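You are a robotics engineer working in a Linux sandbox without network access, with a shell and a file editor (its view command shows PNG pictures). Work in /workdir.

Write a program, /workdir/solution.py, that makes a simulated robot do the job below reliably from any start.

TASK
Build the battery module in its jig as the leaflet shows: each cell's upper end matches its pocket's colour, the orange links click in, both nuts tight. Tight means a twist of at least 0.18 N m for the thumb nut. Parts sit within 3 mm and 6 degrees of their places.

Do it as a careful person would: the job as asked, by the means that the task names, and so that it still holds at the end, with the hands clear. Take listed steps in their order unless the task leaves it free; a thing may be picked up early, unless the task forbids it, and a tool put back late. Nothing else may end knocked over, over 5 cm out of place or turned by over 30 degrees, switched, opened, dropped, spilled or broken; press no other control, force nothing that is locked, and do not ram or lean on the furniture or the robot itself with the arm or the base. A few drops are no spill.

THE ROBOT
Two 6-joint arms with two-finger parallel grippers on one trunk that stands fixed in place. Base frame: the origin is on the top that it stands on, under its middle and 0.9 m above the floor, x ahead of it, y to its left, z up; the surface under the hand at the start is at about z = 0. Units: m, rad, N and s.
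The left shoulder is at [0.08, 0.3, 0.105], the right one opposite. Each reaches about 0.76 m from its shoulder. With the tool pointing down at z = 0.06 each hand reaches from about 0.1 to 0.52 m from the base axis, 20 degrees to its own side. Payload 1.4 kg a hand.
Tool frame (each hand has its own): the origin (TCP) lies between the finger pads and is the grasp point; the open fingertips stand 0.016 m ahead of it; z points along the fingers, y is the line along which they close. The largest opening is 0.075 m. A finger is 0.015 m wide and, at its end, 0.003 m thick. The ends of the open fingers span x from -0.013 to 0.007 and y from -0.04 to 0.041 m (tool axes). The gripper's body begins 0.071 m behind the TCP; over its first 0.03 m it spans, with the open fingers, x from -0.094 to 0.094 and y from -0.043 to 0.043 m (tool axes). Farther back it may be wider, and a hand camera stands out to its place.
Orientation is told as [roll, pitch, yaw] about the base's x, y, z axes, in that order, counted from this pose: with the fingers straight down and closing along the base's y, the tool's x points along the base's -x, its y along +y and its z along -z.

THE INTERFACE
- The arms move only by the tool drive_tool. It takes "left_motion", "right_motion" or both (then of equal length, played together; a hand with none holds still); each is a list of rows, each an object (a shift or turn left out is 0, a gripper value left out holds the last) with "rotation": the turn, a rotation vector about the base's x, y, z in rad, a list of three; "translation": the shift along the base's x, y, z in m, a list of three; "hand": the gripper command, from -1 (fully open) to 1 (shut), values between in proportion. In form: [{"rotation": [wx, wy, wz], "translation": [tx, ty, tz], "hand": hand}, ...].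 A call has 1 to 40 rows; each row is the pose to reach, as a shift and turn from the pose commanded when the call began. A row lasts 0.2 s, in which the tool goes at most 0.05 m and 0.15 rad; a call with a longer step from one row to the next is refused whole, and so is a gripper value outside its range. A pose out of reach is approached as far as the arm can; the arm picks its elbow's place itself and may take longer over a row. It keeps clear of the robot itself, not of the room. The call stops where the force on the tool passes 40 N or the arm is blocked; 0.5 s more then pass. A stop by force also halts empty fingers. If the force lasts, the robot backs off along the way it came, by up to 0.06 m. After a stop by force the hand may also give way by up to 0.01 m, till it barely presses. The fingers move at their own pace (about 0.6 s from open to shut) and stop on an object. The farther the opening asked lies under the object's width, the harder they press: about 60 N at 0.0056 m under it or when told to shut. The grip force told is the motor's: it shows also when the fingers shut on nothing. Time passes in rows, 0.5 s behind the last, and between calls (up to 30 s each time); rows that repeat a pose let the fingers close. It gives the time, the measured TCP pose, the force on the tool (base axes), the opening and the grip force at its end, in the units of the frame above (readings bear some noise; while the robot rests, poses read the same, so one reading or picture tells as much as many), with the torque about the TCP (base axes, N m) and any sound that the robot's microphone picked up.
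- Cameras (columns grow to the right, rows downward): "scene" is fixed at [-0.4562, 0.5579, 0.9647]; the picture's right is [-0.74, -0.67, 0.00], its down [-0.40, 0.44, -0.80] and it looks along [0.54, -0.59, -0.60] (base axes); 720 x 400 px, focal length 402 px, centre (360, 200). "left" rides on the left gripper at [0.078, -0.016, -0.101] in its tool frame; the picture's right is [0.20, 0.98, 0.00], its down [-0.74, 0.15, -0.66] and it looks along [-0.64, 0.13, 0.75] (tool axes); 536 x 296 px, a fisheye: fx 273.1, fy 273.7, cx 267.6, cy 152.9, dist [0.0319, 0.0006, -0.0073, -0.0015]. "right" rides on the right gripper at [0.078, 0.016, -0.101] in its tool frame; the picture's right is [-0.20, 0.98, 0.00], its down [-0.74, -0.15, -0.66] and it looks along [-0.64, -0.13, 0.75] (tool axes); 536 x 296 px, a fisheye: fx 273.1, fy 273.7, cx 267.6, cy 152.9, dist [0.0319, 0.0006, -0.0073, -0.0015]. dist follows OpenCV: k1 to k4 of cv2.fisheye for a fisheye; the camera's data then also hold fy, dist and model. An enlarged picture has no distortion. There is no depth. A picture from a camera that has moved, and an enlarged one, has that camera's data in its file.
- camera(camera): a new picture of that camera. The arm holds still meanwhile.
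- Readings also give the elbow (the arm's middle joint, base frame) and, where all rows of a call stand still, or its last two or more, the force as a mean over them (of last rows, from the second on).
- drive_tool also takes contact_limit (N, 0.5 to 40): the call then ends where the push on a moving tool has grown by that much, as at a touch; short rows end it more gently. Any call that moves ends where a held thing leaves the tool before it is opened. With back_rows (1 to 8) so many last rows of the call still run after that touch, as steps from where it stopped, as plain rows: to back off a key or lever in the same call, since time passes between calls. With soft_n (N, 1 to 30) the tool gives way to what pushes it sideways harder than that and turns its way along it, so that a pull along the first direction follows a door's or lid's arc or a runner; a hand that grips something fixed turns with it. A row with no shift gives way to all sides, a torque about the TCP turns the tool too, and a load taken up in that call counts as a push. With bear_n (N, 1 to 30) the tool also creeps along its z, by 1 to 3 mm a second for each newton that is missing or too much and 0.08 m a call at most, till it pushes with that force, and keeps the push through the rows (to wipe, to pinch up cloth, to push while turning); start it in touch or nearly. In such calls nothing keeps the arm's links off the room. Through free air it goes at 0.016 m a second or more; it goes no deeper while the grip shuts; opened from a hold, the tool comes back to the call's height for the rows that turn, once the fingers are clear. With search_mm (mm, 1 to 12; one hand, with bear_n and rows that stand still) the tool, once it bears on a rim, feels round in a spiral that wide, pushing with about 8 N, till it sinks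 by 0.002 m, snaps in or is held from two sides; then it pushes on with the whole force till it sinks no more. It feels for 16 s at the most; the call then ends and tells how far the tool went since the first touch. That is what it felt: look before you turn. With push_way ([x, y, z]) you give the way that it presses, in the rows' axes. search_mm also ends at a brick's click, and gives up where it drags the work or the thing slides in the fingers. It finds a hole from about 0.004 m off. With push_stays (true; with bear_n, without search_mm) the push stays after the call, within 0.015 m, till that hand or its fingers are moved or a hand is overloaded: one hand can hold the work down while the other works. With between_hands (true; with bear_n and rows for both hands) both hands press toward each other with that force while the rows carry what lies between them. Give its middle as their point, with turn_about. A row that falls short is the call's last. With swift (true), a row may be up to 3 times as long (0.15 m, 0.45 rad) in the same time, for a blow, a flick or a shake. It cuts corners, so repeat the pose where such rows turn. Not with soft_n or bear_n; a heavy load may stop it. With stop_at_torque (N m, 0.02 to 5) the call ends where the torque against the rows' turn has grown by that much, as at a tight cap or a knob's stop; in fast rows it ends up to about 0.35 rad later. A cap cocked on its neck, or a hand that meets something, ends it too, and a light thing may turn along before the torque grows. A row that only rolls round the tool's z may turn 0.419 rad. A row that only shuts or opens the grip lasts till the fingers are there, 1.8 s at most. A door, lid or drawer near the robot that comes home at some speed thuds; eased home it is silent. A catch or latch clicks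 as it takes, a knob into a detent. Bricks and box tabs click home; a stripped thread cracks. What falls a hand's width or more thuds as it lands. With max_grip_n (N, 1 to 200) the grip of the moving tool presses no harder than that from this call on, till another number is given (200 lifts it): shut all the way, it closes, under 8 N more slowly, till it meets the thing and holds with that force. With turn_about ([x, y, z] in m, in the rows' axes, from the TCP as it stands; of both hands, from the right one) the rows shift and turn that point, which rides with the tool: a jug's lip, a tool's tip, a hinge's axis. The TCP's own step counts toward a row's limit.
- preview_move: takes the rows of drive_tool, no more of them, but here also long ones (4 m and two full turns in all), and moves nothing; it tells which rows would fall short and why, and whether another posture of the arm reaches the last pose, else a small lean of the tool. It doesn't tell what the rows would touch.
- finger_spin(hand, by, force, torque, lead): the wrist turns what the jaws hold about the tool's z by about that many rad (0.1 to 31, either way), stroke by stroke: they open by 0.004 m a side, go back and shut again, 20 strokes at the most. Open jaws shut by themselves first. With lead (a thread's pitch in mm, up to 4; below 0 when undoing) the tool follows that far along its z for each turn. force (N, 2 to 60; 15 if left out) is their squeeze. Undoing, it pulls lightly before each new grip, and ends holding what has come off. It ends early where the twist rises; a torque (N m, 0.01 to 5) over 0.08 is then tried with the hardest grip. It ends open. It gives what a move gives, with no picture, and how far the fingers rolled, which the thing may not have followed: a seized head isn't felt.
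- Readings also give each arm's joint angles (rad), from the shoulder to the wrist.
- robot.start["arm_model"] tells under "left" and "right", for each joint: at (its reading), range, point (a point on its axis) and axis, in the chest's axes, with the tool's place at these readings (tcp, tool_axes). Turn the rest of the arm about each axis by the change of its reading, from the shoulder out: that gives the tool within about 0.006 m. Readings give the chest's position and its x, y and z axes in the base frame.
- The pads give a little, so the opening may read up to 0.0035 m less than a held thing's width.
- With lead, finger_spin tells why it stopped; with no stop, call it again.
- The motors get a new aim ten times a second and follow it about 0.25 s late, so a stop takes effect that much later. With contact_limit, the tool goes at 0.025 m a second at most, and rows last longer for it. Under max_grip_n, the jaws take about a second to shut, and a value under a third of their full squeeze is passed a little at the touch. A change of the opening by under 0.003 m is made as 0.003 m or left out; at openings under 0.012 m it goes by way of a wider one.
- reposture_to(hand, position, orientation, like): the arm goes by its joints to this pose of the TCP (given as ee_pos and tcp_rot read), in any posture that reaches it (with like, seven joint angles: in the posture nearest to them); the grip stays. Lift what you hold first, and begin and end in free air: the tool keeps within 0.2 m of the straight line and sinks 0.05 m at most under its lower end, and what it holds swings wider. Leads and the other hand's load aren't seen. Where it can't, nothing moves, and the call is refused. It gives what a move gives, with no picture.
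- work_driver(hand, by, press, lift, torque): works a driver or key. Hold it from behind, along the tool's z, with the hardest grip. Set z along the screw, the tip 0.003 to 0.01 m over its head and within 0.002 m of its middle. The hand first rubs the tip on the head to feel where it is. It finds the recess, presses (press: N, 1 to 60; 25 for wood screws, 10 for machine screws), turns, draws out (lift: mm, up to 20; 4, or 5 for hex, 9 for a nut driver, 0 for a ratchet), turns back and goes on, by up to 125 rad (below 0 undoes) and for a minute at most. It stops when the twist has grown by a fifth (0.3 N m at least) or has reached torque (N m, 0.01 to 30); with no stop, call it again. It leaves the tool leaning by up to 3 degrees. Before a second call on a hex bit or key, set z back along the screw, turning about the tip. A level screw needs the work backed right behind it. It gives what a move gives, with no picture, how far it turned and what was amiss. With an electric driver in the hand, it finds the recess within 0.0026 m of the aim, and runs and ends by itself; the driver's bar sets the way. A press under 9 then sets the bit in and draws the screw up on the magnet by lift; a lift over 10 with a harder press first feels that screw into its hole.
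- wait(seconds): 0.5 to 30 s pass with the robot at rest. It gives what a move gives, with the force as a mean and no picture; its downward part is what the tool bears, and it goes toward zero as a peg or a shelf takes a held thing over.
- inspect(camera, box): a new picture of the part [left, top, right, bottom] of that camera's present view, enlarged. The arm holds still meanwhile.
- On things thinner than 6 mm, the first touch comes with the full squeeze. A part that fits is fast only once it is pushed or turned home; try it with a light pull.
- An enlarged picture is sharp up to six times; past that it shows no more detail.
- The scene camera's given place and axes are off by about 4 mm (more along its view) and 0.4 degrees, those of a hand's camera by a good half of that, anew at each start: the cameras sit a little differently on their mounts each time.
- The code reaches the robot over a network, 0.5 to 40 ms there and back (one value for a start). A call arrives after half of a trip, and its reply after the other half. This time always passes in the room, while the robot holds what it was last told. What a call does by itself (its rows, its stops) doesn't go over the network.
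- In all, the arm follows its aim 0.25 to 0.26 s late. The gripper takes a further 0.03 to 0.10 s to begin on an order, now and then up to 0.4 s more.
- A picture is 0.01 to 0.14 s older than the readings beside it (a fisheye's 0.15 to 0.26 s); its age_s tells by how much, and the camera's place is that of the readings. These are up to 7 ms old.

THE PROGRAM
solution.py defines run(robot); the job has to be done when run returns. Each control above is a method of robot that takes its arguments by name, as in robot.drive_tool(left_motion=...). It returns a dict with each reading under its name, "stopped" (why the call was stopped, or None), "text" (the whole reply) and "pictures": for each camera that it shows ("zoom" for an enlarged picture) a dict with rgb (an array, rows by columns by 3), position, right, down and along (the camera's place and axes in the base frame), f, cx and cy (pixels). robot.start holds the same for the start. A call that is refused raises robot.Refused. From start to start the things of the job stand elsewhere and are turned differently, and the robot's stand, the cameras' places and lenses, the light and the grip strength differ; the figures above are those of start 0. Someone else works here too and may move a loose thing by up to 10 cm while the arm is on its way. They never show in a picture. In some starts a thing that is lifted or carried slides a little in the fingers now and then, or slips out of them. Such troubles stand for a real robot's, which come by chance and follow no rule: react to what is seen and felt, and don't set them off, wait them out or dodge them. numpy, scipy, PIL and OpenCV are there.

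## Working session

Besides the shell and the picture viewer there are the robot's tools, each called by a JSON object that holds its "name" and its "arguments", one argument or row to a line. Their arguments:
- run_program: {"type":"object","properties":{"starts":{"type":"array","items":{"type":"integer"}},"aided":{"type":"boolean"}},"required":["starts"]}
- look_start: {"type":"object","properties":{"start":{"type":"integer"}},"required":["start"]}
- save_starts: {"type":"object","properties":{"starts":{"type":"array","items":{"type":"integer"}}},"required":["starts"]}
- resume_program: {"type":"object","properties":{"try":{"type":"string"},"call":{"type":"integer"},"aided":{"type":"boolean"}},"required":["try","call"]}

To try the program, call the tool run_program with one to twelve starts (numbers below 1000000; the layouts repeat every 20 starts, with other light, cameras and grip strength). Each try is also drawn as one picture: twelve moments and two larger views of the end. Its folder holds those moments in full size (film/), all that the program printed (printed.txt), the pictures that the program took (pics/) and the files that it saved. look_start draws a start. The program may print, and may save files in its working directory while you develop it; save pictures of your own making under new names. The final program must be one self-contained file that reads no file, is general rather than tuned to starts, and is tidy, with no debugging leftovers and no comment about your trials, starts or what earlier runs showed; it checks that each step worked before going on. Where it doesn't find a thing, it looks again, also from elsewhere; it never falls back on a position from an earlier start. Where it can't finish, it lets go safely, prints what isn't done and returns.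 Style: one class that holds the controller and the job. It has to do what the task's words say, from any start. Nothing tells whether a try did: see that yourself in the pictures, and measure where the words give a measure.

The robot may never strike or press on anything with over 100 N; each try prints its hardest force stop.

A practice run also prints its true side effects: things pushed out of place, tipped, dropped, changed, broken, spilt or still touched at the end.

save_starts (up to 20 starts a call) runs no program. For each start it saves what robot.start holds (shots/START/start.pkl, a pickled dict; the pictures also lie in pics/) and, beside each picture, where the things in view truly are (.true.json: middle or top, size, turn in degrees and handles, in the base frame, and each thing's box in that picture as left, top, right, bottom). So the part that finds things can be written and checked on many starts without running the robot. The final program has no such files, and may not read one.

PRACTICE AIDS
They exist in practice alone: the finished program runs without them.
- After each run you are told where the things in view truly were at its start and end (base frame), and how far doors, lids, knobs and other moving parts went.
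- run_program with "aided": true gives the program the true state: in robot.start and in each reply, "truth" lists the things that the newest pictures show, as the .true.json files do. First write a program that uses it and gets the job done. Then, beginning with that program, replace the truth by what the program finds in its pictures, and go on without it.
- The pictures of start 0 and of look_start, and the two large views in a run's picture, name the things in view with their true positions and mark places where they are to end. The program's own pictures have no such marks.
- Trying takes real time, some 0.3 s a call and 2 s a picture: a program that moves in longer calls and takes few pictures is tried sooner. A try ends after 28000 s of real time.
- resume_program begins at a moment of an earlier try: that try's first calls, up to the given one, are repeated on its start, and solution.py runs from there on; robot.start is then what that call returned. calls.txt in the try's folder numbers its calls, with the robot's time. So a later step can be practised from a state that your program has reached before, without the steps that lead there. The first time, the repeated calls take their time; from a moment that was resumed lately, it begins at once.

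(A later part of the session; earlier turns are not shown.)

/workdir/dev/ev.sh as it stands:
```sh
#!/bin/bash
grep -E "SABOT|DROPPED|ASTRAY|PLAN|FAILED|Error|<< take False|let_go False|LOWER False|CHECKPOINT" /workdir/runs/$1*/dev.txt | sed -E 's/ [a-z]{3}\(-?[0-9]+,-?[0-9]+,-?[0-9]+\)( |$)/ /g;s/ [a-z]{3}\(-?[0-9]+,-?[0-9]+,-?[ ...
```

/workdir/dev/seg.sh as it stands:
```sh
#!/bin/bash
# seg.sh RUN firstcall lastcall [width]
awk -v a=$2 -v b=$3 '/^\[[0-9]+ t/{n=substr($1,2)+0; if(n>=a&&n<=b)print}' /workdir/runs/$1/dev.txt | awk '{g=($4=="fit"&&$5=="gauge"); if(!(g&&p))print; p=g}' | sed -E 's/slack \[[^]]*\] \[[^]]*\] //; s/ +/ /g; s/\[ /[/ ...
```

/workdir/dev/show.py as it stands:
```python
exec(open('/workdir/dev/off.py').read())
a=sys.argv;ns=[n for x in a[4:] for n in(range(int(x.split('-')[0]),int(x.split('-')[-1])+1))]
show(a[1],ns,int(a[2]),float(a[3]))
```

```bash
cd /workdir; dev/ev.sh 034_start120 150 | head -30; dev/seg.sh 034_start120 60 135 170
```

```text
[52 t74 p23] CHECKPOINT survey
[104 t136 p35] << let_go False
[104 t136 p35] PLAN red cell [244, 127, 18, 0, 0, 0] ('left', [244, 127, 79, 0, 0, -45], None) 0.1
[140 t176 p45] << take False
[151 t192 p49] << take False
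[201 t256 p62] << let_go False
[201 t256 p62] PLAN red cell [244, 183, 17, 0, 0, 0] ('left', [244, 183, 78, 0, 0, -113], None) 0.0
[313 t388 p92] << take False
[324 t399 p96] << take False
[333 t409 p100] << take False
[344 t421 p104] << take False
[354 t432 p108] << take False
[364 t442 p112] << take False
[374 t453 p116] << take False
[386 t466 p120] << take False
[395 t475 p124] << take False
[407 t488 p128] << take False
[417 t499 p132] << take False
[428 t511 p136] << take False
[440 t524 p140] << take False
[452 t536 p144] << take False
[461 t546 p148] << take False
[490 t579 p155] << let_go False
[490 t579 p155] PLAN blue cell [243, 98, 17, 0, 0, 0] ('right', [243, 96, 78, 0, -15, 90], None) 0.1
[524 t625 p165] << take False
[535 t642 p169] << take False
[544 t658 p173] << take False
[553 t674 p177] << take False
[576 t708 p184] << let_go False
[576 t708 p184] PLAN blue cell [244, 99, 17, 0, 0, 0] ('right', [244, 96, 78, 0, -15, 90], None) 0.1
60 p26 l 2 [287.9 256.7 71.8] [0. -0. -60.2] F [0.6, 0.4, 0.1] w 31.9 0.1 
61 p26 l 2 [287. 257.9 70.9] [-0.1 0.2 -60.] F [1.4, 0.0, 0.6] w 31.9 0.1 
62 p26 l 2 [287.2 257.7 71.4] [-0.1 0.1 -60.2] F [-1.9, 0.2, -1.0] w 31.9 0.0 
63 p26 l 2 [287.8 258. 71.5] [-0.1 0.2 -60.2] F [-1.1, -0.1, -0.1] w 17.3 25.9 {'max_grip_n': 30} 
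64 p26 l 6 [287.6 257.7 99.4] [-0.3 0.5 -60.2] F [-0.7, 0.3, -0.5] w 17.3 25.8 
64 p26 << take True
64 p26 >> insert_cell
65 p26 l 6 [288. 256.2 200.1] [5.9 -5.1 -60.6] F [-0.6, 0.6, -2.2] w 17.3 25.5 
66 p26 l 10 [243.6 74.9 201.2] [1.2 -8.4 -60.2] F [-1.2, 1.4, -2.3] w 17.3 26.0 
67 p26 l 6 [243.5 72.8 154.9] [-0.2 -0.1 -59.9] F [-0.5, 0.5, 0.1] w 17.2 25.9 
68 p27 fit gauge 41 0.64 d [-0.4 0.7 -0.7] [0.7 0.7 -0.]
68 p27 fit refine_base 327 0.98 d [0. -0.5 0.6] [0. -0. 0.2]
69 p27 l 6 [244.5 70.2 98.3] [-0. -0.9 -60.1] F [0.0, 0.0, 0.0] w 17.2 25.5 
70 p27 l 2 [243.2 72.3 95.5] [0.2 -0.4 -59.7] F [-0.3, 1.0, -1.1] w 17.2 25.9 
71 p27 l 2 [243.7 72.7 97.6] [0.2 -0.8 -59.6] F [0.0, 0.8, -0.8] w 17.2 25.5 
72 p28 fit refine_base 288 1.0 d [-0.5 -1.3 0.5] [-0.1 -0.1 -0.1]
73 p28 l 2 [243.9 71.3 98.7] [0.2 -1. -59.7] F [0.2, 1.1, -1.4] w 17.2 26.0 
74 p28 l 2 [243.9 71.2 98.7] [0.2 -1. -59.7] F [-0.2, 0.8, -1.0] w 17.2 25.0 
75 p28 l 10 [243.3 70.3 78.1] [0.1 -1.3 -59.7] F [0.0, 0.9, -0.6] w 17.2 25.3 
75 p28 LOWER True ('red cell', np.float64(-1.3))
75 p28 >> let_go
76 p28 l 2 [243.4 70.3 77.7] [0.1 -1.2 -59.7] F [-0.3, 0.3, 0.0] w 25.2 0.1 
77 p28 l 6 [244.1 69.7 105.7] [-0. -1. -59.7] F [0.4, -1.1, -0.4] w 25.2 0.0 
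78 p29 fit track 33 0.69 d [-0.3 0.4 0.3] [-0. 0. 0.]
78 p29 << let_go True
78 p29 << insert_cell True
78 p29 >> take left red cell
79 p29 l 4 [245. 68.8 155.1] [-0. -1. -59.7] F [-1.5, 0.5, -2.3] w 25.2 0.1 
80 p29 l 13 [330.7 295.2 168.5] [0.1 0.2 -90.] F [-0.5, -0.7, -0.5] w 74.9 0.1 
81 p30 noticed red(288,369,1) red(332,334,0) red(332,298,0) blu(332,369,1) blu(288,333,0) blu(332,262,-0) blu(288,298,0) pro(390,335,1)
82 p30 l 7 [332.2 297.3 101.8] [-0.2 -0.1 -90.] F [-5.0, -0.7, -2.5] w 32.1 0.2 
83 p31 fit track 33 0.69 d [-1.3 -0.5 0.] [-0. 0. 0.]
84 p31 l 4 [332.2 297.8 75.2] [0.3 -0.2 -90.1] F [0.7, 0.0, 1.3] w 32.1 0.0 
85 p31 l 2 [330.5 297.9 72.9] [0. -0.1 -90.] F [-0.9, 0.1, 0.6] w 32.1 0.1 
86 p32 fit track 33 0.69 d [1. -1.6 -0.4] [0. 0. 0.]
87 p32 l 2 [330.8 296.8 71.8] [-0.2 -0.1 -90.] F [-0.5, 0.6, 0.6] w 32.1 0.1 
88 p32 l 2 [331.7 294.8 71.9] [-0.2 0.3 -90.1] F [-0.6, 0.6, -0.5] w 32.1 0.1 
89 p32 l 2 [332.6 294.8 73.2] [-0.1 -0.1 -89.8] F [-0.7, 0.3, -0.2] w 32.1 0.1 
90 p32 l 2 [332.3 295. 73.2] [-0.2 -0.1 -89.8] F [-0.9, -0.4, 0.1] w 17.2 25.8 {'max_grip_n': 30} 
91 p32 l 6 [332.1 294.9 101.3] [-0.5 0. -90.] F [0.2, 0.3, -1.6] w 17.2 25.9 
91 p32 << take True
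91 p32 >> insert_cell
92 p32 l 5 [331.9 294.7 168.8] [0.1 -0.1 -90.] F [0.1, 0.6, -1.8] w 17.2 26.3 
93 p32 l 10 [243.6 125.7 176.9] [1.4 -1.3 -90.1] F [-0.2, 0.9, -0.5] w 17.2 25.9 
94 p32 l 4 [244.1 124.4 157.4] [-0.1 -0.1 -90.] F [-0.3, -0.1, 0.4] w 17.2 26.1 
95 p33 fit gauge 47 0.75 d [0.7 0.5 0.1] [-0. -0.9 0.]
95 p33 fit refine_base 258 0.95 d [1.6 1.8 -0.] [0. 0. 0.]
96 p33 l 2 [245.7 126.9 156.4] [-0.8 -0.2 -89.3] F [-0.7, 0.6, -0.5] w 17.2 26.4 
97 p33 l 6 [246.8 126. 99.2] [-0.9 -0.2 -89.7] F [0.7, 0.3, 0.0] w 17.2 26.0 
98 p33 l 2 [245.5 127.2 97.6] [-1.4 -0.1 -89.7] F [-3.0, 2.4, -1.4] w 17.2 25.5 
99 p34 fit refine_base 203 0.93 d [-1. -0.8 -0.1] [0. 0. 0.]
100 p34 l 2 [244.6 126.5 97.6] [-1.4 -0. -90.] F [0.2, -0.5, 0.3] w 17.2 26.1 
101 p34 l 10 [245.1 125.5 79.3] [-1.2 -0.3 -89.8] F [0.4, -0.8, 2.7] w 17.2 26.1 
101 p34 LOWER True ('red cell', np.float64(0.1))
101 p34 >> let_go
102 p34 l 2 [244.9 125.9 77.8] [-1.2 -0.3 -89.8] F [0.7, -0.5, 1.1] w 25.2 0.1 
103 p34 l 6 [245.5 126. 107.6] [-1.4 -0.1 -89.8] F [-0.4, 0.5, -0.8] w 25.2 0.1 
104 p35 fit track 32 0.67 d [-0.1 0.1 -0.] [0. -0. 0.]
104 p35 << let_go False
104 p35 << insert_cell False
104 p35 >> survey 
104 p35 << survey 
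104 p35 PLAN red cell [244, 127, 18, 0, 0, 0] ('left', [244, 127, 79, 0, 0, -45], None) 0.1
104 p35 >> shift red cell left 
104 p35 >> take left red cell
105 p35 l 3 [245.8 126. 131.6] [-1.4 -0.1 -90.] F [-0.4, -0.3, -1.1] w 25.2 0.1 
106 p35 l 9 [243.5 127.1 167.7] [0.1 -0.1 -45.] F [-0.4, 0.7, -0.8] w 74.7 0.0 
107 p36 noticed upp(361,130,1)
108 p37 fit track 32 0.67 d [0.1 1.4 0.2] [-0.6 -0. -0.]
109 p37 l 5 [245.1 128.1 129.8] [0.1 0.2 -45.] F [-1.7, 1.3, -2.1] w 40.1 0.1 
110 p37 l 2 [243.8 128.5 127.3] [0.1 -0.2 -44.8] F [1.2, -1.0, -0.1] w 27.2 0.0 
111 p38 fit track 33 0.69 d [-1.4 -0.1 0.6] [0.9 0. -0.]
112 p38 l 4 [243.8 128.2 108.8] [0.1 -0.4 -44.8] F [0.7, -0.1, 0.8] w 27.2 0.1 
113 p38 l 2 [242.7 128.9 106.8] [0. 0.2 -44.9] F [-1.1, 0.6, 0.8] w 27.2 0.0 
114 p39 fit track 32 0.67 d [-1.2 -2. -0.2] [-1.2 0.9 0.]
115 p39 l 4 [243.3 125.8 80.5] [0.1 -0.2 -44.9] F [0.8, 0.8, 0.6] w 27.2 0.0 
116 p39 l 2 [240.9 127.3 78.1] [0. 0.3 -44.9] F [1.5, -0.7, -0.7] w 27.2 0.1 
117 p39 l 2 [241.3 126.5 79.6] [0.1 -0.2 -44.5] F [0.0, 0.2, -0.4] w 27.2 0.2 
118 p40 fit track 27 0.6 d [0.4 -1.8 -3.] [0.1 1.1 -0.]
119 p40 l 2 [242. 125.8 77.6] [0.1 -0.2 -44.5] F [-0.1, 0.6, 0.4] w 27.2 0.1 
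120 p40 l 2 [241.6 125.1 76.5] [-0.2 0.2 -45.] F [-0.6, -0.1, -0.1] w 27.2 0.0 
121 p40 l 2 [242.9 125.1 76.7] [-0. 0.3 -45.] F [2.0, -2.0, 0.4] w 16.7 28.5 {'max_grip_n': 30} 
122 p40 l 6 [243.4 125.3 105.7] [0. 0.1 -45.] F [-0.7, 0.1, -1.1] w 16.7 28.5 
122 p40 << take True
122 p40 >> set_down left 
123 p40 l 6 [243.1 124.5 199.2] [0.1 -8.1 -44.9] F [3.4, -2.5, 2.9] w 16.7 28.1 
124 p40 l 9 [239. -38.7 170.8] [5.1 -7.1 -89.7] F [-0.6, 0.7, -1.6] w 16.7 27.6 
125 p41 fit gauge 37 0.62 d [0.3 -0.8 0.4] [-0.2 -1.8 0.2]
125 p41 noticed thu(229,-142,-0)
126 p41 l 5 [239.8 -40.1 89.2] [0.2 -0.6 -89.8] F [-0.5, -0.5, -0.5] w 16.7 28.6 
127 p41 l 7 [239.8 -40.4 73.6] [0.3 -0.9 -89.8] F [1.5, -4.2, 3.9] w 16.7 28.2 
128 p42 fit gauge 46 0.74 d [-0.2 0.1 0.1] [-0.1 0. -0.]
129 p42 l 2 [239.8 -40.4 72.2] [0.1 -0.7 -90.] F [-0.3, -0.4, -0.1] w 24.8 0.1 
130 p42 l 6 [240.3 -40.9 104.5] [0.3 -0.8 -90.] F [-1.2, 1.1, -0.9] w 24.8 0.2 
130 p42 << set_down 
130 p42 << shift 
130 p42 >> take left red cell
131 p42 l 3 [240.8 -41.4 126.5] [0.5 -1.2 -90.] F [-0.2, 1.0, -1.3] w 24.8 0.0 
132 p42 l 4 [240.9 -42.1 130.] [0.8 -1.9 -90.1] F [-0.3, -0.5, -0.1] w 75.0 0.1 
133 p43 noticed red(240,-42,1) lin(292,-137,1) thu(228,-141,0)
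134 p43 l 4 [240.3 -43.3 102.4] [0. -0.3 -90.] F [3.9, -6.0, 1.8] w 46.3 0.1 
135 p43 l 2 [240.2 -40.6 98.9] [-0.1 0.2 -89.8] F [1.2, -0.1, -0.7] w 32.3 0.3 
```

```bash
cd /workdir; for f in runs/027_start114/solution.py runs/029_start31/solution.py; do echo $f; awk '/^def cell_look/,/^def holder_look/' $f;  awk '/    def track/,/    def (approach|take)/' $f; done; grep -h "fit track" runs/027_start114/dev.txt | head -12 | cut -c1-80;grep -h "fit track" runs/029_start31/dev.txt | head -12 | cut -c1-80
```

```text
runs/027_start114/solution.py
def cell_look(upper, lower=None):
    """A cell's upper cap and, if that colour is given, its lower cap as well."""
    def look(eye):
        edges = [round_edge([0, 0], CELL, 3.9 if upper is RED else 4.6, -upper),
                 outline(round_edge([0, 0], CELL - 0.5, 8.9, upper, 32), round_edge([0, 0], CELL - 8.8, 8.9, upper, 32), eye)]
        if lower is not None:
            foot, collar = round_edge([0, 0], 0.3, 9, lower, 32), round_edge([0, 0], 8.8, 9, lower, 32)
            near = facing(foot, eye)
            collar[:, 6:9] = [0, 0, 1]
            edges += [foot[near], collar[near]]
        return np.vstack(edges)
    return look


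def holder_look(eye):
    def track(self, hand, part):
        """Looks whether a part is still about where it was, and sharpens its pose."""
        found = fit(self.look(hand), part.kind.look, part.pose, LYING)
        if found.share > part.kind.sure:
            part.pose = found.pose
        return found.share > part.kind.sure

    def take(self, hand, part):
runs/029_start31/solution.py
def cell_look(upper, lower=None):
    """A cell's upper cap or, if the other cap's colour is given too, the whole cell."""
    def look(eye):
        edges = [] if lower is None else [rod_edge([0, 0], 10, CELL - 10, 9, eye, ANY)]
        for colour, end, up in [(upper, CELL, 1)] + [(lower, 0, -1)] * (lower is not None):
            rim, collar = (round_edge([0, 0], end - up * depth, 8.9, colour, 32) for depth in (0.5, CAP))
            end_shows = up * (eye[2] - end) > 0
            rim, collar = rim[facing(rim, eye) != end_shows], collar[facing(collar, eye)]
            rim[:, 8], collar[:, 6:9] = up, [0, 0, -up]
            edges += [rim, collar]
            if up * (eye[2] - end) > 0.3 * np.linalg.norm(eye):
                edges.append(round_edge([0, 0], end, 3.9 if colour is RED else 4.6, -colour))
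        return np.vstack(edges)
    return look


def holder_look(eye):
    def track(self, hand, part, fallen=False):
        """Looks whether a part is still about where it was, and sharpens its pose."""
        found = fit(self.look(hand), look_of(part.kind, part.pose), part.pose, FALLEN if fallen else LYING)
        there = found.share > part.kind.sure - 0.1 * fallen
        part.pose = found.pose if there else part.pose
        return there

    def approach(self, hand, part, hold):
[52 t72 p22]   fit track 48 1.0 d [-0.5 -1.5 -1. ] [ 0.   0.  -4.4]
[54 t73 p23]   fit track 48 1.0 d [ 1.2 -1.3 -2. ] [ 0.   0.  -3.7]
[69 t92 p26]   fit track 48 1.0 d [ 0.6 -0.3 -0.5] [-0.  0. -0.]
[75 t100 p28]   fit track 48 1.0 d [-0.5 -1.7 -1.1] [-0.  -0.  -0.1]
[78 t103 p29]   fit track 48 1.0 d [ 0.4 -3.2 -1.4] [ 0.  -0.   0.3]
[96 t124 p32]   fit track 44 0.92 d [-0.3 -0.7 -0.7] [-0. -0.  0.]
[102 t132 p34]   fit track 48 1.0 d [ 0.3 -1.7 -0.7] [-0. -0.  0.]
[104 t133 p35]   fit track 47 0.98 d [-0.3 -2.9 -1.6] [0.  0.  1.7]
[122 t155 p38]   fit track 46 0.96 d [ 0.  -0.7 -1.1] [-0.  0. -0.]
[128 t162 p40]   fit track 48 1.0 d [ 0.5 -2.6 -1. ] [-0.  -0.   0.3]
[132 t165 p41]   fit track 46 0.96 d [-0.1 -1.1 -1.1] [ 0. -0.  0.]
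[149 t186 p44]   fit track 48 1.0 d [ 0.4 -0.6 -0.9] [-0.  0. -0.]
[66 t93 p2]   fit track 48 1.0 d [ 0.  -0.5 -1.2] [ 0.  -0.  -0.1]
[70 t96 p3]   fit track 48 1.0 d [ 0.7 -0.7 -0.3] [ 0. -0.  0.]
[108 t173 p17]   fit track 85 0.93 d [ 0.5 -1.1 -1.9] [0.3 0.1 0.6]
[110 t174 p18]   fit track 90 0.96 d [-0.6 -0.2  0.6] [ 0.3  0.1 -0.3]
[112 t176 p19]   fit track 88 0.94 d [0.3 0.5 0.2] [0.3 0.1 0.3]
[130 t206 p23]   fit track 75 0.94 d [-1.2  1.5  7.1] [-1.   4.   0.2]
[133 t208 p24]   fit track 72 0.9 d [-0.9  0.2 -0.9] [-0.3  1.  -0. ]
[137 t212 p25]   fit track 55 0.74 d [ 0.3  0.2 -0.9] [ 1.1 -3.  -0.5]
[155 t240 p29]   fit track 48 1.0 d [-0.6 -0.2 -0.6] [0. 0. 0.]
[159 t243 p30]   fit track 48 1.0 d [ 0.4 -0.3 -0.2] [ 0. -0. -0.]
[176 t263 p33]   fit track 48 1.0 d [-0.6 -0.1 -0.7] [-0. -0. -0.]
[181 t271 p35]   fit track 48 1.0 d [-0.1 -1.5 -0.8] [-0. -0.  0.]
```

```bash
cd /workdir; diff <(sed -n '1,/^class ModuleBuilder/p' runs/027_start114/solution.py) <(cat src/core.py) | grep -c .; awk '/^def match_edges/,/^def blobs/' runs/027_start114/solution.py
```

```text
319
def match_edges(view, edges, placed, window):
    """For each edge point in sight: the point, the picture's edge nearby, its normal, and if there is one."""
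    edges = edges[in_sight(view, project(view, apply(placed, edges[:, :3])))]
    if len(edges) == 0:
        return edges[:, :3], np.zeros((0, 2)), np.zeros((0, 2)), np.zeros(0, bool)
    at, along, across = (project(view, apply(placed, edges[:, :3] + 0.1 * step))
                         for step in (0, edges[:, 3:6], edges[:, 6:9]))
    normal = (along - at)[:, ::-1] * [1, -1]
    normal *= (np.sign((normal * (across - at)).sum(1)) / (np.linalg.norm(normal, axis=1) + 1e-9))[:, None]
    steps = np.arange(-window - 1, window + 1.01, 0.5)
    grid = (at[:, None] + steps[:, None] * normal[:, None]).astype(np.float32)
    colours = cv2.remap(view.rgb, grid[..., 0], grid[..., 1], cv2.INTER_LINEAR, borderMode=cv2.BORDER_REPLICATE)
    change, weights = colours[:, :-2] - colours[:, 2:], edges[:, None, 9:]
    drop = np.where(weights.any(2), (change * weights).sum(2), np.linalg.norm(change, axis=2))
    crests = (drop[:, 1:-1] >= drop[:, :-2]) & (drop[:, 1:-1] >= drop[:, 2:])
    best = np.argmax(crests * drop[:, 1:-1] * (1 - 0.3 * (steps[2:-2] / window) ** 2), axis=1) + 1
    before, peak, after = (drop[np.arange(len(best)), best + i] for i in (-1, 0, 1))
    offset = steps[best + 1] + np.clip((before - after) / np.minimum(before - 2 * peak + after, -1e-6) / 4, -0.5, 0.5)
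    distinct = peak > np.clip(colours.mean((1, 2)) / 25, 1.5, 4)
    return edges[:, :3], at + offset[:, None] * normal, normal, distinct & (peak >= before) & (peak >= after)


def fit(view, look, guess, freedom, windows=(10, 6, 3, 2)):
    """Lays a look on the picture. Gives its pose, how many edge points agree, and their share."""
    placed, prior = guess, np.diag(1 / np.square(freedom))
    for window in windows:
        edges = look(apply(inverse(placed), view.camera[:3, 3]))
        points, found, normal, good = match_edges(view, edges, placed, window)
        if good.sum() < 6:
            return SimpleNamespace(pose=guess, count=0, share=0.0)
        points, found, normal = points[good], found[good], normal[good]
        for _ in range(4):
            relative = view.inward @ placed
            seen = apply(relative, points)
            miss = ((project(view, apply(placed, points)) - found) * normal).sum(1)
            slope = np.c_[normal, -(normal * seen[:, :2]).sum(1) / seen[:, 2]] * view.focal / seen[:, 2:]
            slope = slope @ relative[:3, :3]
            jacobian = np.c_[slope, np.cross(points, slope)]
            weighted = jacobian.T / (1 + (6 * miss / window) ** 2)
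            pull = weighted @ miss + prior @ to_twist(inverse(guess) @ placed)
            placed = placed @ from_twist(-np.linalg.solve(weighted @ jacobian + prior, pull))
    count = int((np.abs(miss) < 1.2).sum())
    return SimpleNamespace(pose=placed, count=count, share=count / len(good))


def patches(view, colour, z):
    """Outlines of the patches of a colour, at several thresholds, laid on the level plane at height z."""
    total = view.rgb.sum(2)
    if colour is BRIGHT:
        strength, thresholds = total / np.median(total[view.hidden == 0]), (1.9, 1.65, 1.45, 1.3, 1.15)
    else:
        strength, thresholds = view.rgb @ colour.astype(np.float32) / (total + 30), (0.26, 0.19, 0.14, 0.1, 0.065, 0.04)
    for threshold in thresholds:
        mask = ((strength > threshold) & (view.hidden == 0)).astype(np.uint8)
        for contour in cv2.findContours(mask, cv2.RETR_LIST, cv2.CHAIN_APPROX_NONE)[0]:
            if cv2.contourArea(contour, oriented=True) < -40:
                yield on_level(view, contour[:, 0], z).astype(np.float32)


def round_patches(view, colour, z, smallest, largest):
    """The middles of the round patches of a colour whose radius lies in this range."""
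    middles = []
    for patch in patches(view, colour, z):
        middle, radius = cv2.minEnclosingCircle(patch)
        if (smallest < radius < largest and cv2.contourArea(cv2.convexHull(patch)) > 0.65 * np.pi * radius ** 2
                and all(np.hypot(*np.subtract(middle, other)) > radius for other in middles)):
            middles.append(middle)
    return middles


def find_base(view, near=None):
    """The module base, told by the chequer of its pocket rims, or None. Near a known pose seven rims will do."""
    red, blue = (round_patches(view, colour, MAT + POCKET_RIM, 10.5, 17) for colour in (RED, BLUE))
    rims, pattern = np.array([complex(*middle) for middle in red + blue]), POCKETS @ [1, 1j]
    wrong_colour = 99 * (np.arange(10)[:, None] % 2 != (np.arange(len(rims)) >= len(red)))
    best = []
    for a, b in np.argwhere(np.abs(np.abs(rims[:, None] - rims) - 28) < 4.5):
        for pocket in (0, 1, 2, 3, 5, 6, 7, 8):
            turn = (rims[b] - rims[a]) / 28j
            middle = rims[a] - pattern[pocket] * turn
            placed = pose([middle.real, middle.imag, MAT], np.angle(turn))
            miss = np.abs((middle + pattern * turn)[:, None] - rims) + wrong_colour
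            pairs = [(i, j) for i, j in enumerate(miss.argmin(1)) if miss[i, j] < 7]
            if len(pairs) > len(best) and (near is None or distance(near, placed) < 40 and abs(gap(near, placed)[5]) < 0.5):
                best, guess = pairs, placed
    if len(best) < (9 if near is None else 7):
        return None
    pockets, seen = np.array(best).T
    points = np.c_[POCKETS[pockets], np.full(len(best), POCKET_RIM)]
    pixels = project(view, np.c_[rims[seen].real, rims[seen].imag, np.full(len(best), MAT + POCKET_RIM)])
    twist = least_squares(lambda x: np.r_[(project(view, apply(guess @ from_twist(x), points)) - pixels).ravel(),
                                          x / FREE], np.zeros(6), x_scale=FREE).x
    found = fit(view, base_look, guess @ from_twist(twist), FREE, (8, 5, 3, 2))
    return found.pose if found.share > 0.55 else None


def find_parts(view, kind):
    """The poses of the parts of a kind that lie or stand on the mat."""
    guesses, level = [], MAT + kind.face
    if kind.round:
        radius = kind.size[0] / 2
        guesses = [pose([*xy, MAT]) for xy in round_patches(view, kind.colour, level, 0.85 * radius, 1.2 * radius + 3)]
    else:
        wanted = np.sort(kind.size[:2])
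        for patch in patches(view, kind.colour, level):
            middle, sides, angle = cv2.minAreaRect(patch)
            guess = pose([*middle, MAT], (angle + 90 * ((sides[0] > sides[1]) != (kind.size[0] > kind.size[1]))) * DEG)
            if ((np.sort(sides) > 0.9 * wanted - 2).all() and (np.sort(sides) < 1.08 * wanted + 1.2 * kind.size[2]).all()
                    and all(distance(guess, other) > 4 for other in guesses)):
                guesses.append(guess)
    found = []
    for result in sorted((fit(view, kind.look, guess, LYING, (14, 9, 5, 3, 2)) for guess in guesses),
                         key=lambda result: -result.share):
        if (result.share > kind.sure and result.count > 24 and abs(result.pose[2, 3] - MAT) < 7
                and all(distance(result.pose, other) > 12 for other in found) and coloured(view, kind, result.pose)):
            found.append(result.pose)
    return [oriented(view, kind, placed) for placed in found]


def colours_at(view, points):
    """The colours at those of these points that are in sight."""
    pixels = project(view, points)
    column, row = np.round(pixels[in_sight(view, pixels)]).astype(int).T
    return view.rgb[row, column]


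def coloured(view, kind, placed):
    """Whether a part at this pose shows its colour, near the edge of its face."""
    half_x, half_y = kind.size[:2] / 2 - 2.2
    top = max(kind.face, kind.size[2] * (kind is not BOARD))
    points = round_edge([0, 0], top, half_x, RED) if kind.round else oblong_edge(half_x, half_y, top, RED)
    colours = colours_at(view, apply(placed, points[:, :3]))
    if len(colours) < 6:
        return False
    hue, saturation, _ = colorsys.rgb_to_hsv(*np.median(colours, axis=0))
    if kind.hues is None:
        return saturation < 0.28
    return saturation > 0.22 and kind.hues[0] < (360 * hue + 60) % 360 - 60 < kind.hues[1]


def oriented(view, kind, placed):
    """Of a part's two like poses the one with its x ahead; for the board, with its connector toward its -y."""
    flip = np.cos(yaw_of(placed)) < 0
    if kind is BOARD:
        ends = [(colours_at(view, apply(placed, round_edge([0, y], 19, 4, RED)[:, :3])) @ ORANGE).sum() for y in (-62, 62)]
        flip = ends[1] > ends[0]
    return placed @ pose(yaw=np.pi * flip)


class ModuleBuilder:
    """Drives the two arms and does the job."""

    def __init__(self, robot):
        self.robot = robot
        self.readings = robot.start
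        self.arms = {hand: self.new_arm(hand) for hand in HANDS}
        self.base = None
        self.main, self.helper = HANDS
        self.loose, self.fitted = [], []
        self.snaps, self.twists = 0, []

    # ---- Kinematics ----

    def new_arm(self, hand):
        start = self.robot.start
        model, picture = start["arm_model"][hand], start["pictures"][hand]
        chest = np.array(start["chest position"])
        axes = np.array(model["axis"])[JOINTS]
        tool, camera = pose(1000 * (chest + model["tcp"])), pose(1000 * np.array(picture["position"]))
        tool[:3, :3] = Rotation.from_matrix(np.array(model["tool_axes"]).T * [-1, 1, -1]).as_matrix()
        camera[:3, :3] = Rotation.from_matrix(np.c_[picture["right"], picture["down"], picture["along"]]).as_matrix()
        limits = np.array(model["range"])[JOINTS] + [0.03, -0.03]
        limits[2, 0] = STRAIGHTEST_ELBOW
        return SimpleNamespace(
            axes=axes / np.linalg.norm(axes, axis=1)[:, None], pivots=1000 * (chest + np.array(model["point"])[JOINTS]),
            home=np.array(model["at"])[JOINTS], limits=limits, tool=tool,
            mount=inverse(self.read_pose(hand)) @ camera, offsets=np.zeros(6), shift=np.zeros(3),
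            aim=self.read_pose(hand), rests=1, sightings=[], held=None, side=1 if hand == "left" else -1,
            lens=(picture["f"], [picture["cx"], picture["cy"]], picture["rgb"].shape[1::-1]))

    def read_pose(self, hand):
        roll, pitch, yaw = self.readings[hand + "_tcp_rot"]
        return pose(1000 * np.array(self.readings[hand + "_ee_pos"]), yaw, roll, pitch)

    def read_joints(self, hand):
        return np.array(self.readings[hand + "_joint angles"])[JOINTS]

    def width(self, hand):
        return 1000 * self.readings[hand + "_width"]

    def chain(self, hand, joints):
        """The hand's pose at these joint angles, and its Jacobian."""
        arm, frame, axes, pivots = self.arms[hand], np.eye(4), [], []
        for axis, pivot, angle in zip(arm.axes, arm.pivots, joints - arm.home):
            axes.append(frame[:3, :3] @ axis)
            pivots.append(apply(frame, pivot))
            link = from_twist(np.r_[pivot, angle * axis])
            link[:3, 3] -= link[:3, :3] @ pivot
            frame = frame @ link
        frame = frame @ arm.tool
        return frame, np.c_[np.cross(axes, frame[:3, 3] - np.array(pivots)), axes].T

    def correction(self, hand, joints):
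        """What turns a pose as read into the true one, in this posture."""
        arm = self.arms[hand]
        return pose(arm.shift) @ self.chain(hand, joints + arm.offsets)[0] @ inverse(self.chain(hand, joints)[0])

    def hand_pose(self, hand):
        return self.correction(hand, self.read_joints(hand)) @ self.read_pose(hand)

    def solve(self, hand, goal, joints=None):
        """Joint readings that bring the hand to the goal, and the pose reached: at a limit it leans."""
        arm = self.arms[hand]
        joints = np.clip(self.read_joints(hand) if joints is None else joints, *arm.limits.T)
        weights = np.array([1, 1, 1, 30, 30, 100])
        for _ in range(25):
            frame, jacobian = self.chain(hand, joints + arm.offsets)
            frame = shifted(frame, arm.shift)
            step = lsq_linear(weights[:, None] * jacobian, weights * gap(frame, goal),
                              np.clip(arm.limits.T - joints, -0.4, 0.4), method="bvls").x
            if np.abs(step).max() < 2e-5:
                break
            joints = joints + step
        return joints, frame

    def reaches(self, hand, goal, lean=0.5 * DEG):
        miss = gap(self.solve(hand, goal)[1], goal)
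        return np.linalg.norm(miss[:3]) < 1 and np.linalg.norm(miss[3:5]) < lean and abs(miss[5]) < 0.5 * DEG + lean / 4

    # ---- Motion ----

    def drive(self, hand, changes, opening=None, **options):
        """Plays rows, each a shift and turn from the commanded pose, and keeps track of that pose."""
        arm = self.arms[hand]
        rows = [{"translation": [float(v) / 1000 for v in change[:3]], "rotation": [float(v) for v in change[3:]]}
                for change in changes]
        if opening is not None:
            rows[0]["hand"] = float(np.clip(1 - 2 * opening / WIDEST, -1, 1))
        self.readings = self.robot.drive_tool(**{hand + "_motion": rows}, **options)
        whole = not self.readings["stopped"] and "out of reach" not in self.readings["text"]
        arm.aim = shifted(arm.aim, changes[-1])
        if not whole:
            self.reset_aim(hand)
        self.snaps += "snap" in self.readings["text"]
        return whole

    def reset_aim(self, hand):
        """Takes the pose as read for the commanded one, after a stop or a push has shifted that unseen."""
        self.arms[hand].aim, self.arms[hand].rests = self.read_pose(hand), 0

    def refine_aim(self, hand):
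        """In free air the hand comes to rest, on average, where it is commanded."""
        arm = self.arms[hand]
        slack = gap(arm.aim, self.read_pose(hand))
        arm.rests = 1 if np.linalg.norm(slack[:3]) > 11 else min(arm.rests + 1, 8)
        arm.aim = shifted(arm.aim, slack / arm.rests)

    def withdraw(self, hand, goal):
        """Goes from a push to a pose in free air."""
        for _ in range(4):
            self.move(hand, goal, stride=10)
            self.reset_aim(hand)
            if self.hand_pose(hand)[2, 3] > goal[2, 3] - 5:
                return
        raise RuntimeError(f"the {hand} hand does not come clear")

    def follow(self, hand, frames, opening=None):
        """Leads the hand through these poses and comes to rest. False if it was stopped."""
        arm, joints = self.arms[hand], self.read_joints(hand)
        slack, aims = gap(self.read_pose(hand), arm.aim), [arm.aim]
        for i, frame in enumerate(frames, 1):
            joints, reached = self.solve(hand, frame, joints)
            aim = shifted(inverse(self.correction(hand, joints)) @ reached, (1 - i / len(frames)) * slack)
            step, last = gap(aims[-1], aim), aims[-1]
            count = int(max(np.linalg.norm(step[:3]) / 45, np.linalg.norm(step[3:]) / 0.14)) + 1
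            aims += [shifted(last, step * (k + 1) / count) for k in range(count)]
        aims = aims[1:] + aims[-1:] * 2
< truncated lines 279-773 >
... hand, snaps = self.main, self.snaps
        touch = upright(raised(link.pose, LINK.size[2] + FINGER_TIP))
        self.move(hand, raised(touch, 25), 0)
        self.move(hand, raised(touch, 5), stride=10)
        self.settle(hand, raised(touch, 5), 1.2, 3)
        self.move(hand, touch, stride=3)
        for force in (12, 20, 25, 30):
            if self.snaps == snaps:
                self.drive(hand, [np.zeros(6)] * 6, bear_n=force)
        for _ in range(3):
            if self.snaps == snaps and not self.readings["stopped"]:
                self.drive(hand, [np.r_[0, 0, -depth, 0, 0, 0] for depth in (1, 2, 3, 4, 4)])
        self.withdraw(hand, raised(touch, 35))
        if self.snaps == snaps:
            self.unseat(link)
        return self.snaps > snaps

    def study_module(self):
        """With the hand still empty, sights the module from where a plate will hide it."""
        hand = self.main
        stand = upright(self.base) @ pose([0, 0, STUD_TOP + 24], self.inward_yaw(hand))
        self.travel(hand, stand, WIDEST)
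        self.move(hand, stand)
        self.settle(hand, stand, 1.5, 2)
        if not self.refine_base(self.look(hand)):
            raise RuntimeError("the module does not show as it should")

    def held_height(self):
        """How high the held part's underside is on the module, at its higher stud hole."""
        holes = np.c_[STUDS, [0, 0]] * (self.arms[self.main].held.kind in PLATES)
        return apply(inverse(upright(self.base)) @ self.held_pose(self.main), holes)[:, 2].max()

    def thread(self, seat):
        """Lowers the held plate or nut over the studs as far as it slides. False if it was lost on the way."""
        hand = self.main
        held, tips = self.arms[hand].held, at_height(seat, STUD_TOP)
        rest = at_height(seat, THREAD_TOP) if held.kind is NUT else seat
        held.turn = self.inward_yaw(hand) / 2 * held.kind.round
        self.travel(hand, self.carrying(hand, raised(self.base @ tips, 12)))
        if not self.align(tips, 12, 2):
            return False
        for offset in SEARCH:
            aimed = tips @ pose(offset[:2], offset[2])
            if not self.align(aimed, 3, 0.6):
                return False
            self.move(hand, self.carrying(hand, raised(self.base @ aimed, -7)), stride=2)
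            if self.sunk_below(STUD_TOP - 3):
                if held.kind in PLATES:
                    self.move(hand, self.carrying(hand, raised(self.base @ rest, 12)), stride=6)
                if self.lower(rest) and self.sunk_below(rest[2, 3] + 3):
                    return self.let_go(seat, rest)
            if not self.holding(hand):
                return False
        raise RuntimeError(f"the {held.kind.name} does not go over the studs")

    def sunk_below(self, height):
        """Whether a picture shows the held part below this height on the module."""
        return self.holding(self.main) and self.gauge(self.main, self.look(self.main)) and self.held_height() < height

    def tighten(self, nut, seated=False):
        """Runs a nut down with a light grip, then turns it on in small steps till the wrist feels it tight.

        False if the nut is no longer on its stud.
        """
        hand, opening, firm = self.main, NUT.span + 14, 0
        yaws = [yaw for yaw in np.arange(170, -171, -10) * DEG
                if self.reaches(hand, pose(nut.pose[:3, 3] + [0, 0, NUT.grip], yaw))][1:-1]
        self.travel(hand, pose(nut.pose[:3, 3] + [0, 0, NUT.grip + 15], yaws[0]), opening)
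        for _ in range(30):
            self.move(hand, pose(nut.pose[:3, 3] + [0, 0, NUT.grip + 1], yaws[0]), opening, 10)
            if not self.track(hand, nut):
                self.unseat(nut)
                return False
            place = nut.pose[:3, 3] + [0, 0, NUT.grip]
            low = nut.pose[2, 3] < (self.base @ nut.seat)[2, 3] + 3
            self.settle(hand, pose(place + [0, 0, 1], yaws[0]), 1, 2)
            self.grip(hand, 0, max_grip_n=TIGHTENING_GRIP if seated else RUNNING_GRIP)
            for yaw in np.linspace(yaws[0], yaws[-1], 45 if seated else 7 if low else 4)[1:]:
                slipped = (not self.move(hand, pose(place, yaw)) or distance(self.hand_pose(hand), nut.pose) > 3
                           or self.width(hand) < NUT.span - 2.5)
                self.twists.append(self.readings[hand + "_wrist_torque"][2])
                twist = self.twists[-1] - np.median(self.twists[:18])
                firm += seated and not slipped and twist > TIGHT
                if low and not seated and (slipped or twist > 0.09):
                    seated = True
                    break
                if slipped or firm == 2:
                    break
            self.grip(hand, opening)
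            if firm == 2:
                self.move(hand, raised(self.hand_pose(hand), 20), stride=10)
                return True
        raise RuntimeError("a thumb nut does not get tight")

    def build_in(self, kind, seat, insert):
        """Fetches a part and inserts it, again and again till it is in."""
        for _ in range(6):
            if kind in PLATES:
                self.study_module()
            self.fetch(kind)
            if insert(seat):
                return
        raise RuntimeError(f"the {kind.name} does not stay in the fingers or in its place")

    def fit_cells(self):
        for index in (0, 2, 4, 6, 8, 1, 3, 5, 7, 9):
            self.build_in((RED_CELL, BLUE_CELL)[index % 2], pose([*POCKETS[index], POCKET_FLOOR]), self.insert_cell)

    def fit_holder(self):
        self.build_in(HOLDER, pose([0, 0, POST_TOP]), self.thread)

    def fit_links(self):
        for y in POCKETS[:5, 1]:
            self.build_in(LINK, pose([0, y, LINK_SEAT]), self.insert_link)

    def fit_board(self):
        self.build_in(BOARD, pose([0, 0, HOLDER_TOP]), self.thread)

    def fit_lid(self):
        self.build_in(LID, pose([0, 0, HOLDER_TOP]), self.thread)

    def fit_nuts(self):
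        for stud in STUDS:
            self.build_in(NUT, pose([*stud, LID_TOP]), lambda seat: self.thread(seat) and self.tighten(self.fitted[-1]))
        if not self.tighten(self.fitted[-2], seated=True):
            raise RuntimeError("the first thumb nut does not show on its stud")

    def find_kit(self):
        if not self.survey(lambda: not self.missing()):
            print("Not found so far:", ", ".join(kind.name for kind in self.missing()))

    def clear_hand(self, hand):
        """Sets down what a hand still holds, on the mat or else right where it is, and parks the hand."""
        with contextlib.suppress(RuntimeError, self.robot.Refused):
            if self.holding(hand):
                self.set_down(hand)
        with contextlib.suppress(RuntimeError, self.robot.Refused):
            if self.holding(hand):
                depths = np.linspace(0, self.held_pose(hand)[2, 3] + 5, 40)
                self.drive(hand, [np.r_[0, 0, -depth, 0, 0, 0] for depth in depths], contact_limit=10)
                self.release(hand)
            self.park(hand)

    def build(self):
        steps = [("finding the base", self.prepare), ("finding the parts", self.find_kit), ("cells", self.fit_cells),
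                 ("holder", self.fit_holder), ("links", self.fit_links), ("board", self.fit_board),
                 ("lid", self.fit_lid), ("nuts", self.fit_nuts)]
        try:
            while steps:
                steps[0][1]()
                steps.pop(0)
            print("The module is built and both nuts are tight.")
        except (RuntimeError, self.robot.Refused) as error:
            print(f"Stopped, since {error}. Not done: {', '.join(name for name, _ in steps)}.")
        for hand in HANDS:
            self.clear_hand(hand)


import pickle, time, traceback, os
np.set_printoptions(precision=2, suppress=True, linewidth=170)
class Dev(ModuleBuilder):
    def __init__(s, robot):
        s.log=[]; s.moves=[]; s.tag=''; s.f=open('dev.txt','w'); s.ncall=0
        class Wrap:
            start=robot.start; Refused=robot.Refused
            def __getattr__(w,name):
                fn=getattr(robot,name)
                def call(**k):
                    r=fn(**k); s.ncall+=1
                    if r.get('truth') is not None and name=='inspect': s.truth=r['truth']
                    return r
                return call
        s.truth=None
        super().__init__(Wrap())
    def say(s,*a): print(f'[{s.ncall} t{s.readings["clock"]:.0f} p{len(s.log)}]',*a,file=s.f,flush=True)
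    def new_view(s,hand,picture):
        v=super().new_view(hand,picture)
        n=len(s.log); s.log.append(n); os.makedirs('v',exist_ok=True)
        pickle.dump(dict(h=hand,jpg=cv2.imencode('.png',picture['rgb'])[1],focal=v.focal,centre=v.centre,camera=v.camera,hand=v.hand,hidden=np.packbits(v.hidden),tag=s.tag,truth=s.truth,base=s.base,call=s.ncall,
            read={k:x for k,x in s.readings.items() if k not in('pictures','arm_model','truth')}),open(f'v/{n}.pkl','wb'))
        return v
    def drive(s,hand,changes,opening=None,**o):
        ok=super().drive(hand,changes,opening,**o); r=s.readings
        s.moves.append((hand,s.tag,s.arms[hand].aim.copy(),s.read_pose(hand),s.read_joints(hand),r[hand+'_wrist_force'],r['stopped'],o))
        T=s.hand_pose(hand); e=gap(s.read_pose(hand),s.arms[hand].aim)
        extra=[l for l in r['text'].split('\n') if any(w in l for w in('reach','heard','click','thud','crack','short','left the','ank'))]
        s.say('   ',hand[0],len(changes),T[:3,3].round(1),(Rotation.from_matrix(T[:3,:3]).as_euler('xyz')/DEG).round(1),'slack',e[:3].round(1),(e[3:]/DEG).round(1),'F',r[hand+'_wrist_force'],('tz',r[hand+'_wrist_torque'][2]) if s.tag=='tighten' else '','w',round(s.width(hand),1),r[hand+'_grasp_force'],o or '',r['stopped'] or '',extra or '')
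        return ok
    def checkpoint(s,name):
        def enc(p): return None if p is None else dict(vars(p),kind=p.kind.name)
        st=dict(arms={h:dict(vars(a),held=enc(a.held)) for h,a in s.arms.items()},base=s.base,loose=[enc(p) for p in s.loose],fitted=[enc(p) for p in s.fitted],ncall=s.ncall,
                rest={k:v for k,v in vars(s).items() if k in('main','helper','twists')})
        pickle.dump(st,open(f'ck_{name}.pkl','wb'));s.say('CHECKPOINT',name)
    def restore(s,path):
        st=pickle.load(open(path,'rb'));K={k.name:k for k,_ in KIT}
        def dec(p): return None if p is None else SimpleNamespace(**dict(p,kind=K[p['kind']]))
        s.arms={h:SimpleNamespace(**{'rests':1,**a,'held':dec(a['held'])}) for h,a in st['arms'].items()};s.base=st['base'];s.loose=[dec(p) for p in st['loose']];s.fitted=[dec(p) for p in st['fitted']];s.ncall=st['ncall'];vars(s).update(st['rest'])
        for a in s.arms.values():
            if a.limits[2,0]<.5: a.limits=a.limits+[.02,-.02];a.limits[2,0]=STRAIGHTEST_ELBOW
    def new_arm(s,hand):
        return None if RESUME else super().new_arm(hand)
    def calibrate_arm(s,h,v,T):
        super().calibrate_arm(h,v,T);a=s.arms[h]
        s.say('cal',h,a.offsets/DEG,a.shift,s.base[:2,3])
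    def notice(s,v,kinds):
        seen=super().notice(v,kinds);s.say('noticed',' '.join(f'{p.kind.name.split()[0][:3]}({p.pose[0,3]:.0f},{p.pose[1,3]:.0f},{p.pose[2,3]-MAT:.0f})' for p in seen));return seen
def _wrap(name):
    def w(s,*a,**k):
        old=s.tag;s.tag=name;s.say('>>',name,*[getattr(getattr(x,'kind',x),'name',x if isinstance(x,str) else '') for x in a if not callable(x) and not isinstance(x,np.ndarray)])
        r=getattr(ModuleBuilder,name)(s,*a,**k);s.say('<<',name,r if isinstance(r,(bool,np.bool_)) else '');s.tag=old;return r
    setattr(Dev,name,w)
for _n in 'prepare survey take insert_cell relay thread insert_link tighten set_down press_link study_module let_go'.split():
    if hasattr(ModuleBuilder,_n):_wrap(_n)
_fit=fit;DEV=[None]
def fit(view,look,guess,freedom,*a):
    r=_fit(view,look,guess,freedom,*a);import sys
    who=sys._getframe(1).f_code.co_name
    if who=='<genexpr>':who=sys._getframe(2).f_code.co_name
    if DEV[0] and who not in('find_parts','calibrate_mount'):
        d=gap(guess,r.pose);DEV[0].say('  fit',who,r.count,round(r.share,2),'d',d[:3].round(1),(d[3:]/DEG).round(1));DEV[0].fits.append((len(DEV[0].log)-1,who,apply(r.pose,look(apply(inverse(r.pose),view.camera[:3,3]))[:,:3]).astype(np.float32)))
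    return r
RESUME=None
def devrun(robot,steps):
    b=Dev(robot);b.fits=[];DEV[0]=b;t=time.process_time()
    if RESUME:b.restore('/workdir/runs/'+RESUME)
    try:steps(b)
    except Exception:print(traceback.format_exc().strip().split('\n')[-1][:150]);b.say(traceback.format_exc())
    pickle.dump((b.fits,b.moves),open('fits.pkl','wb'));print('cpu',round(time.process_time()-t),'pics',len(b.log))
U=np.array([1,1,1,DEG,DEG,DEG])
def tr(b,tag,*ws):
    for t in (b.truth or []):
        if any(w in t['name'] for w in ws) and 0.03<t['centre'][1]<.22 and t['centre'][0]<.31: b.say('TRUTH',tag,t['name'],t['centre'],t['yaw'],t['tilt'],t['foot_top_z'])
def spin(b,h,**k):
    r=b.readings=b.robot.finger_spin(hand=h,**k);b.reset_aim(h);T=b.hand_pose(h)
    b.say('SPIN',k,T[:3,3].round(1),(Rotation.from_matrix(T[:3,:3]).as_euler('xyz')/DEG).round(1),'w',b.width(h),r['stopped'],[l for l in r['text'].split('\n') if not l.startswith(('left_','right_','chest','clock','left j','right j'))],[k for k in r if not k.startswith(('left','right'))])
def nuts(b):
    for t in (b.truth or []):
        if 'nut' in t['name']: b.say('TRUTH',t)
def nuts(b):
    for t in (b.truth or []):
        if 'nut' in t['name'] and t['centre'][2]>.05: b.say('TRUTH',t['centre'],t['yaw'],t['tilt'],t['foot_top_z'])
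def tq(b,h): 
    r=b.readings;b.say('   torque',r[h+'_wrist_torque'],r.get(h+'_mean force'),'lag',(gap(b.read_pose(h),b.arms[h].aim)[3:]/DEG).round(1),'j6',r[h+'_joint angles'][6])
def audit(b,tag):
    T=b.truth or [];B=[t for t in T if 'lower' in t['name']]
    c=np.array(B[0]['centre'][:2]) if B else np.array([.256,.127]);out=[]
    for t in T:
        d=1000*(np.array(t['centre'][:2])-c)
        if abs(d[0])<45 and abs(d[1])<110 and 'kit' not in t['name']: out.append(f"{t['name'].split()[-1][:4]}({d[0]:.0f},{d[1]:.0f},{1000*t['foot_top_z'][0]-12:.0f};{t['yaw']:.0f},{t['tilt']})")
    b.say('AUDIT',tag,c,' '.join(sorted(out)))
STAGES=['fit_cells','fit_holder','fit_links','fit_board','fit_lid','fit_nuts']
def full(b,first=None):
    names=['prepare','find_kit']+STAGES
    def staged(n,fn):
        def go():
            if first and names.index(n)<names.index(first): return
            try: fn()
            except Exception: b.say(traceback.format_exc());raise
            audit(b,n)
            if n!='prepare': b.checkpoint('survey' if n=='find_kit' else n)
        return go
    for n in names: setattr(b,n,staged(n,getattr(b,n)))
    b.build()
def _lower(s,place,*a):
    r=ModuleBuilder.lower(s,place,*a);s.say('LOWER',r,s.arms[s.main].held and (s.arms[s.main].held.kind.name,round(s.held_height()-place[2,3],1)));return r
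Dev.lower=_lower
def run(robot):
    devrun(robot,full)
```

```bash
cd /workdir; diff <(sed -n '1,/^class ModuleBuilder/p' runs/029_start31/solution.py) src/core.py | grep '^[<>]' | cut -c1-170 | head -60; python3 dev/show.py 034_start120 4 0.9 28 30 31 34
```

```text
> # The room behind the jig that the hands keep out of, since the leaflet stands there.
> LEAFLET = np.array([[168 + 0.27 * z, y, z] for z in range(0, 271, 18) for y in range(-320, 121, 20)])
> 
<     hole = round_edge([0, 0], 13 * (eye[2] > 0), 3.25, ANY, 32)
<     head = outline(round_edge([0, 0], 13, 12.7, YELLOW, 36), round_edge([0, 0], 4.2, 12.7, YELLOW, 36), eye)
<     return np.vstack([hole, head]) if abs(eye[2]) > 0.3 * np.linalg.norm(eye) else head
>     above = eye[2] / np.linalg.norm(eye)
>     top, bottom = (round_edge([0, 0], z, 12.6, YELLOW, 36) for z in (13, 4.2))
>     edges = [top if above > 0.9 else outline(top, bottom, eye)]
>     if abs(above) > 0.3:
>         edges.append(round_edge([0, 0], 13 * (above > 0), 3.25, ANY, 32 if above > 0 else 16))
>     if abs(above) < 0.6:
>         edges.append(rod_edge([0, 0], 4.2, 13, 12.6, eye, YELLOW, 4))
>     if above < 0.3:
>         collar = round_edge([0, 0], 0, 6, ANY, 24)
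>         edges.append(collar[facing(collar, eye) | (above < 0)])
>     return np.vstack(edges)
<                            size=np.array(size), round=size[0] == size[1], face=face, span=span, grip=grip)
>                            size=np.array(size), round=size[0] == size[1], face=face, span=span, opening=span + 14, grip=grip)
<     """All the ways to hold a part that rests at this roll, each with its lean."""
>     """All the ways to hold a part that rests at this roll."""
<     leans = np.array([0] if kind in PLATES else [0, -15, 15, -30, 30]) * DEG
<     return [(pose(yaw=spin) @ hold_at(kind, roll, point, lean, turn), lean)
>     leans = np.array([0] if kind in PLATES else [0, -15, 15, -30, 30] + [-39, 39] * (kind is NUT)) * DEG
>     return [pose(yaw=spin) @ hold_at(kind, roll, point, lean, turn)
> def clearance(points, frame, span, opening):
>     """The least gap between these points and a hand that comes down open to this pose and shuts on a span."""
>     x, y, z = apply(inverse(frame), points).T
>     front, outer = (np.interp(z, FINGER[:, 0], FINGER[:, column]) for column in (1, 3))
>     body = z > 64
>     off_x = np.maximum(np.where(body, -110, FINGER_BACK) - x, x - np.where(body, 94, front))
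>     off_y = np.maximum(np.where(body, -99, span / 2) - np.abs(y), np.abs(y) - np.maximum(43 * body, opening / 2 + outer))
>     return np.max([off_x, off_y, -FINGER_TIP - z, z - 130], axis=0).min()
> 
> 
< def cap_places(view, colour):
<     """Where the patches of a colour would be if they were cell caps, going by their size."""
> def places_by_size(view, colour, radius):
>     """Where the patches of a colour would be if they were round things of this radius."""
<         place = apply(view.camera, middle * 9.8 / np.linalg.norm(rays - middle, axis=1).max())
<         if -40 < place[2] < 130 and all(np.linalg.norm(place - other) > 6 for other in places):
>         place = apply(view.camera, middle * radius / np.linalg.norm(rays - middle, axis=1).max())
>         if (-40 < place[2] < 130 and distance(pose(place), view.camera) < 250
>                 and all(np.linalg.norm(place - other) > 6 for other in places)):
<     for pair in itertools.product(*(cap_places(view, colour) for colour in (kind.colour, BLUE if kind is RED_CELL else RED))):
>     caps = [places_by_size(view, colour, 9.8) for colour in (kind.colour, BLUE if kind is RED_CELL else RED)]
>     for pair in itertools.product(*caps):
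>     elif anywhere and kind is NUT:
>         turns = [(0, 0), (0, np.pi)] + list(itertools.product(np.arange(8) * np.pi / 4, (np.pi / 2, 2.3)))
>         trials += [(pose(place, yaw, roll) @ pose([0, 0, -8]), FALLEN, 0.72)
>                    for place in places_by_size(view, YELLOW, 13.3) for yaw, roll in turns]
<         rolls = np.array([0] + [2] * (kind not in PLATES) + [1, 3] * (kind is LINK)) * np.pi / 2
>         rolls = np.array([0, 1, 2, 3] if kind is LINK else [0]) * np.pi / 2
<             ranked.append((result.share - 0.08 * (least > 0), result.pose))
>             if not (anywhere and kind is NUT) or hole_agrees(view, result.pose):
>                 ranked.append((result.share - 0.1 * (least > 0), result.pose))
> def hole_agrees(view, placed):
>     """Whether the hole of a nut at this pose either shows dark or faces away from the camera."""
>     eye = apply(inverse(placed), view.camera[:3, 3])
>     hole, ring = (colours_at(view, apply(placed, round_edge([0, 0], 13 * (eye[2] > 0), radius, RED)[:, :3]))[:, 0]
```

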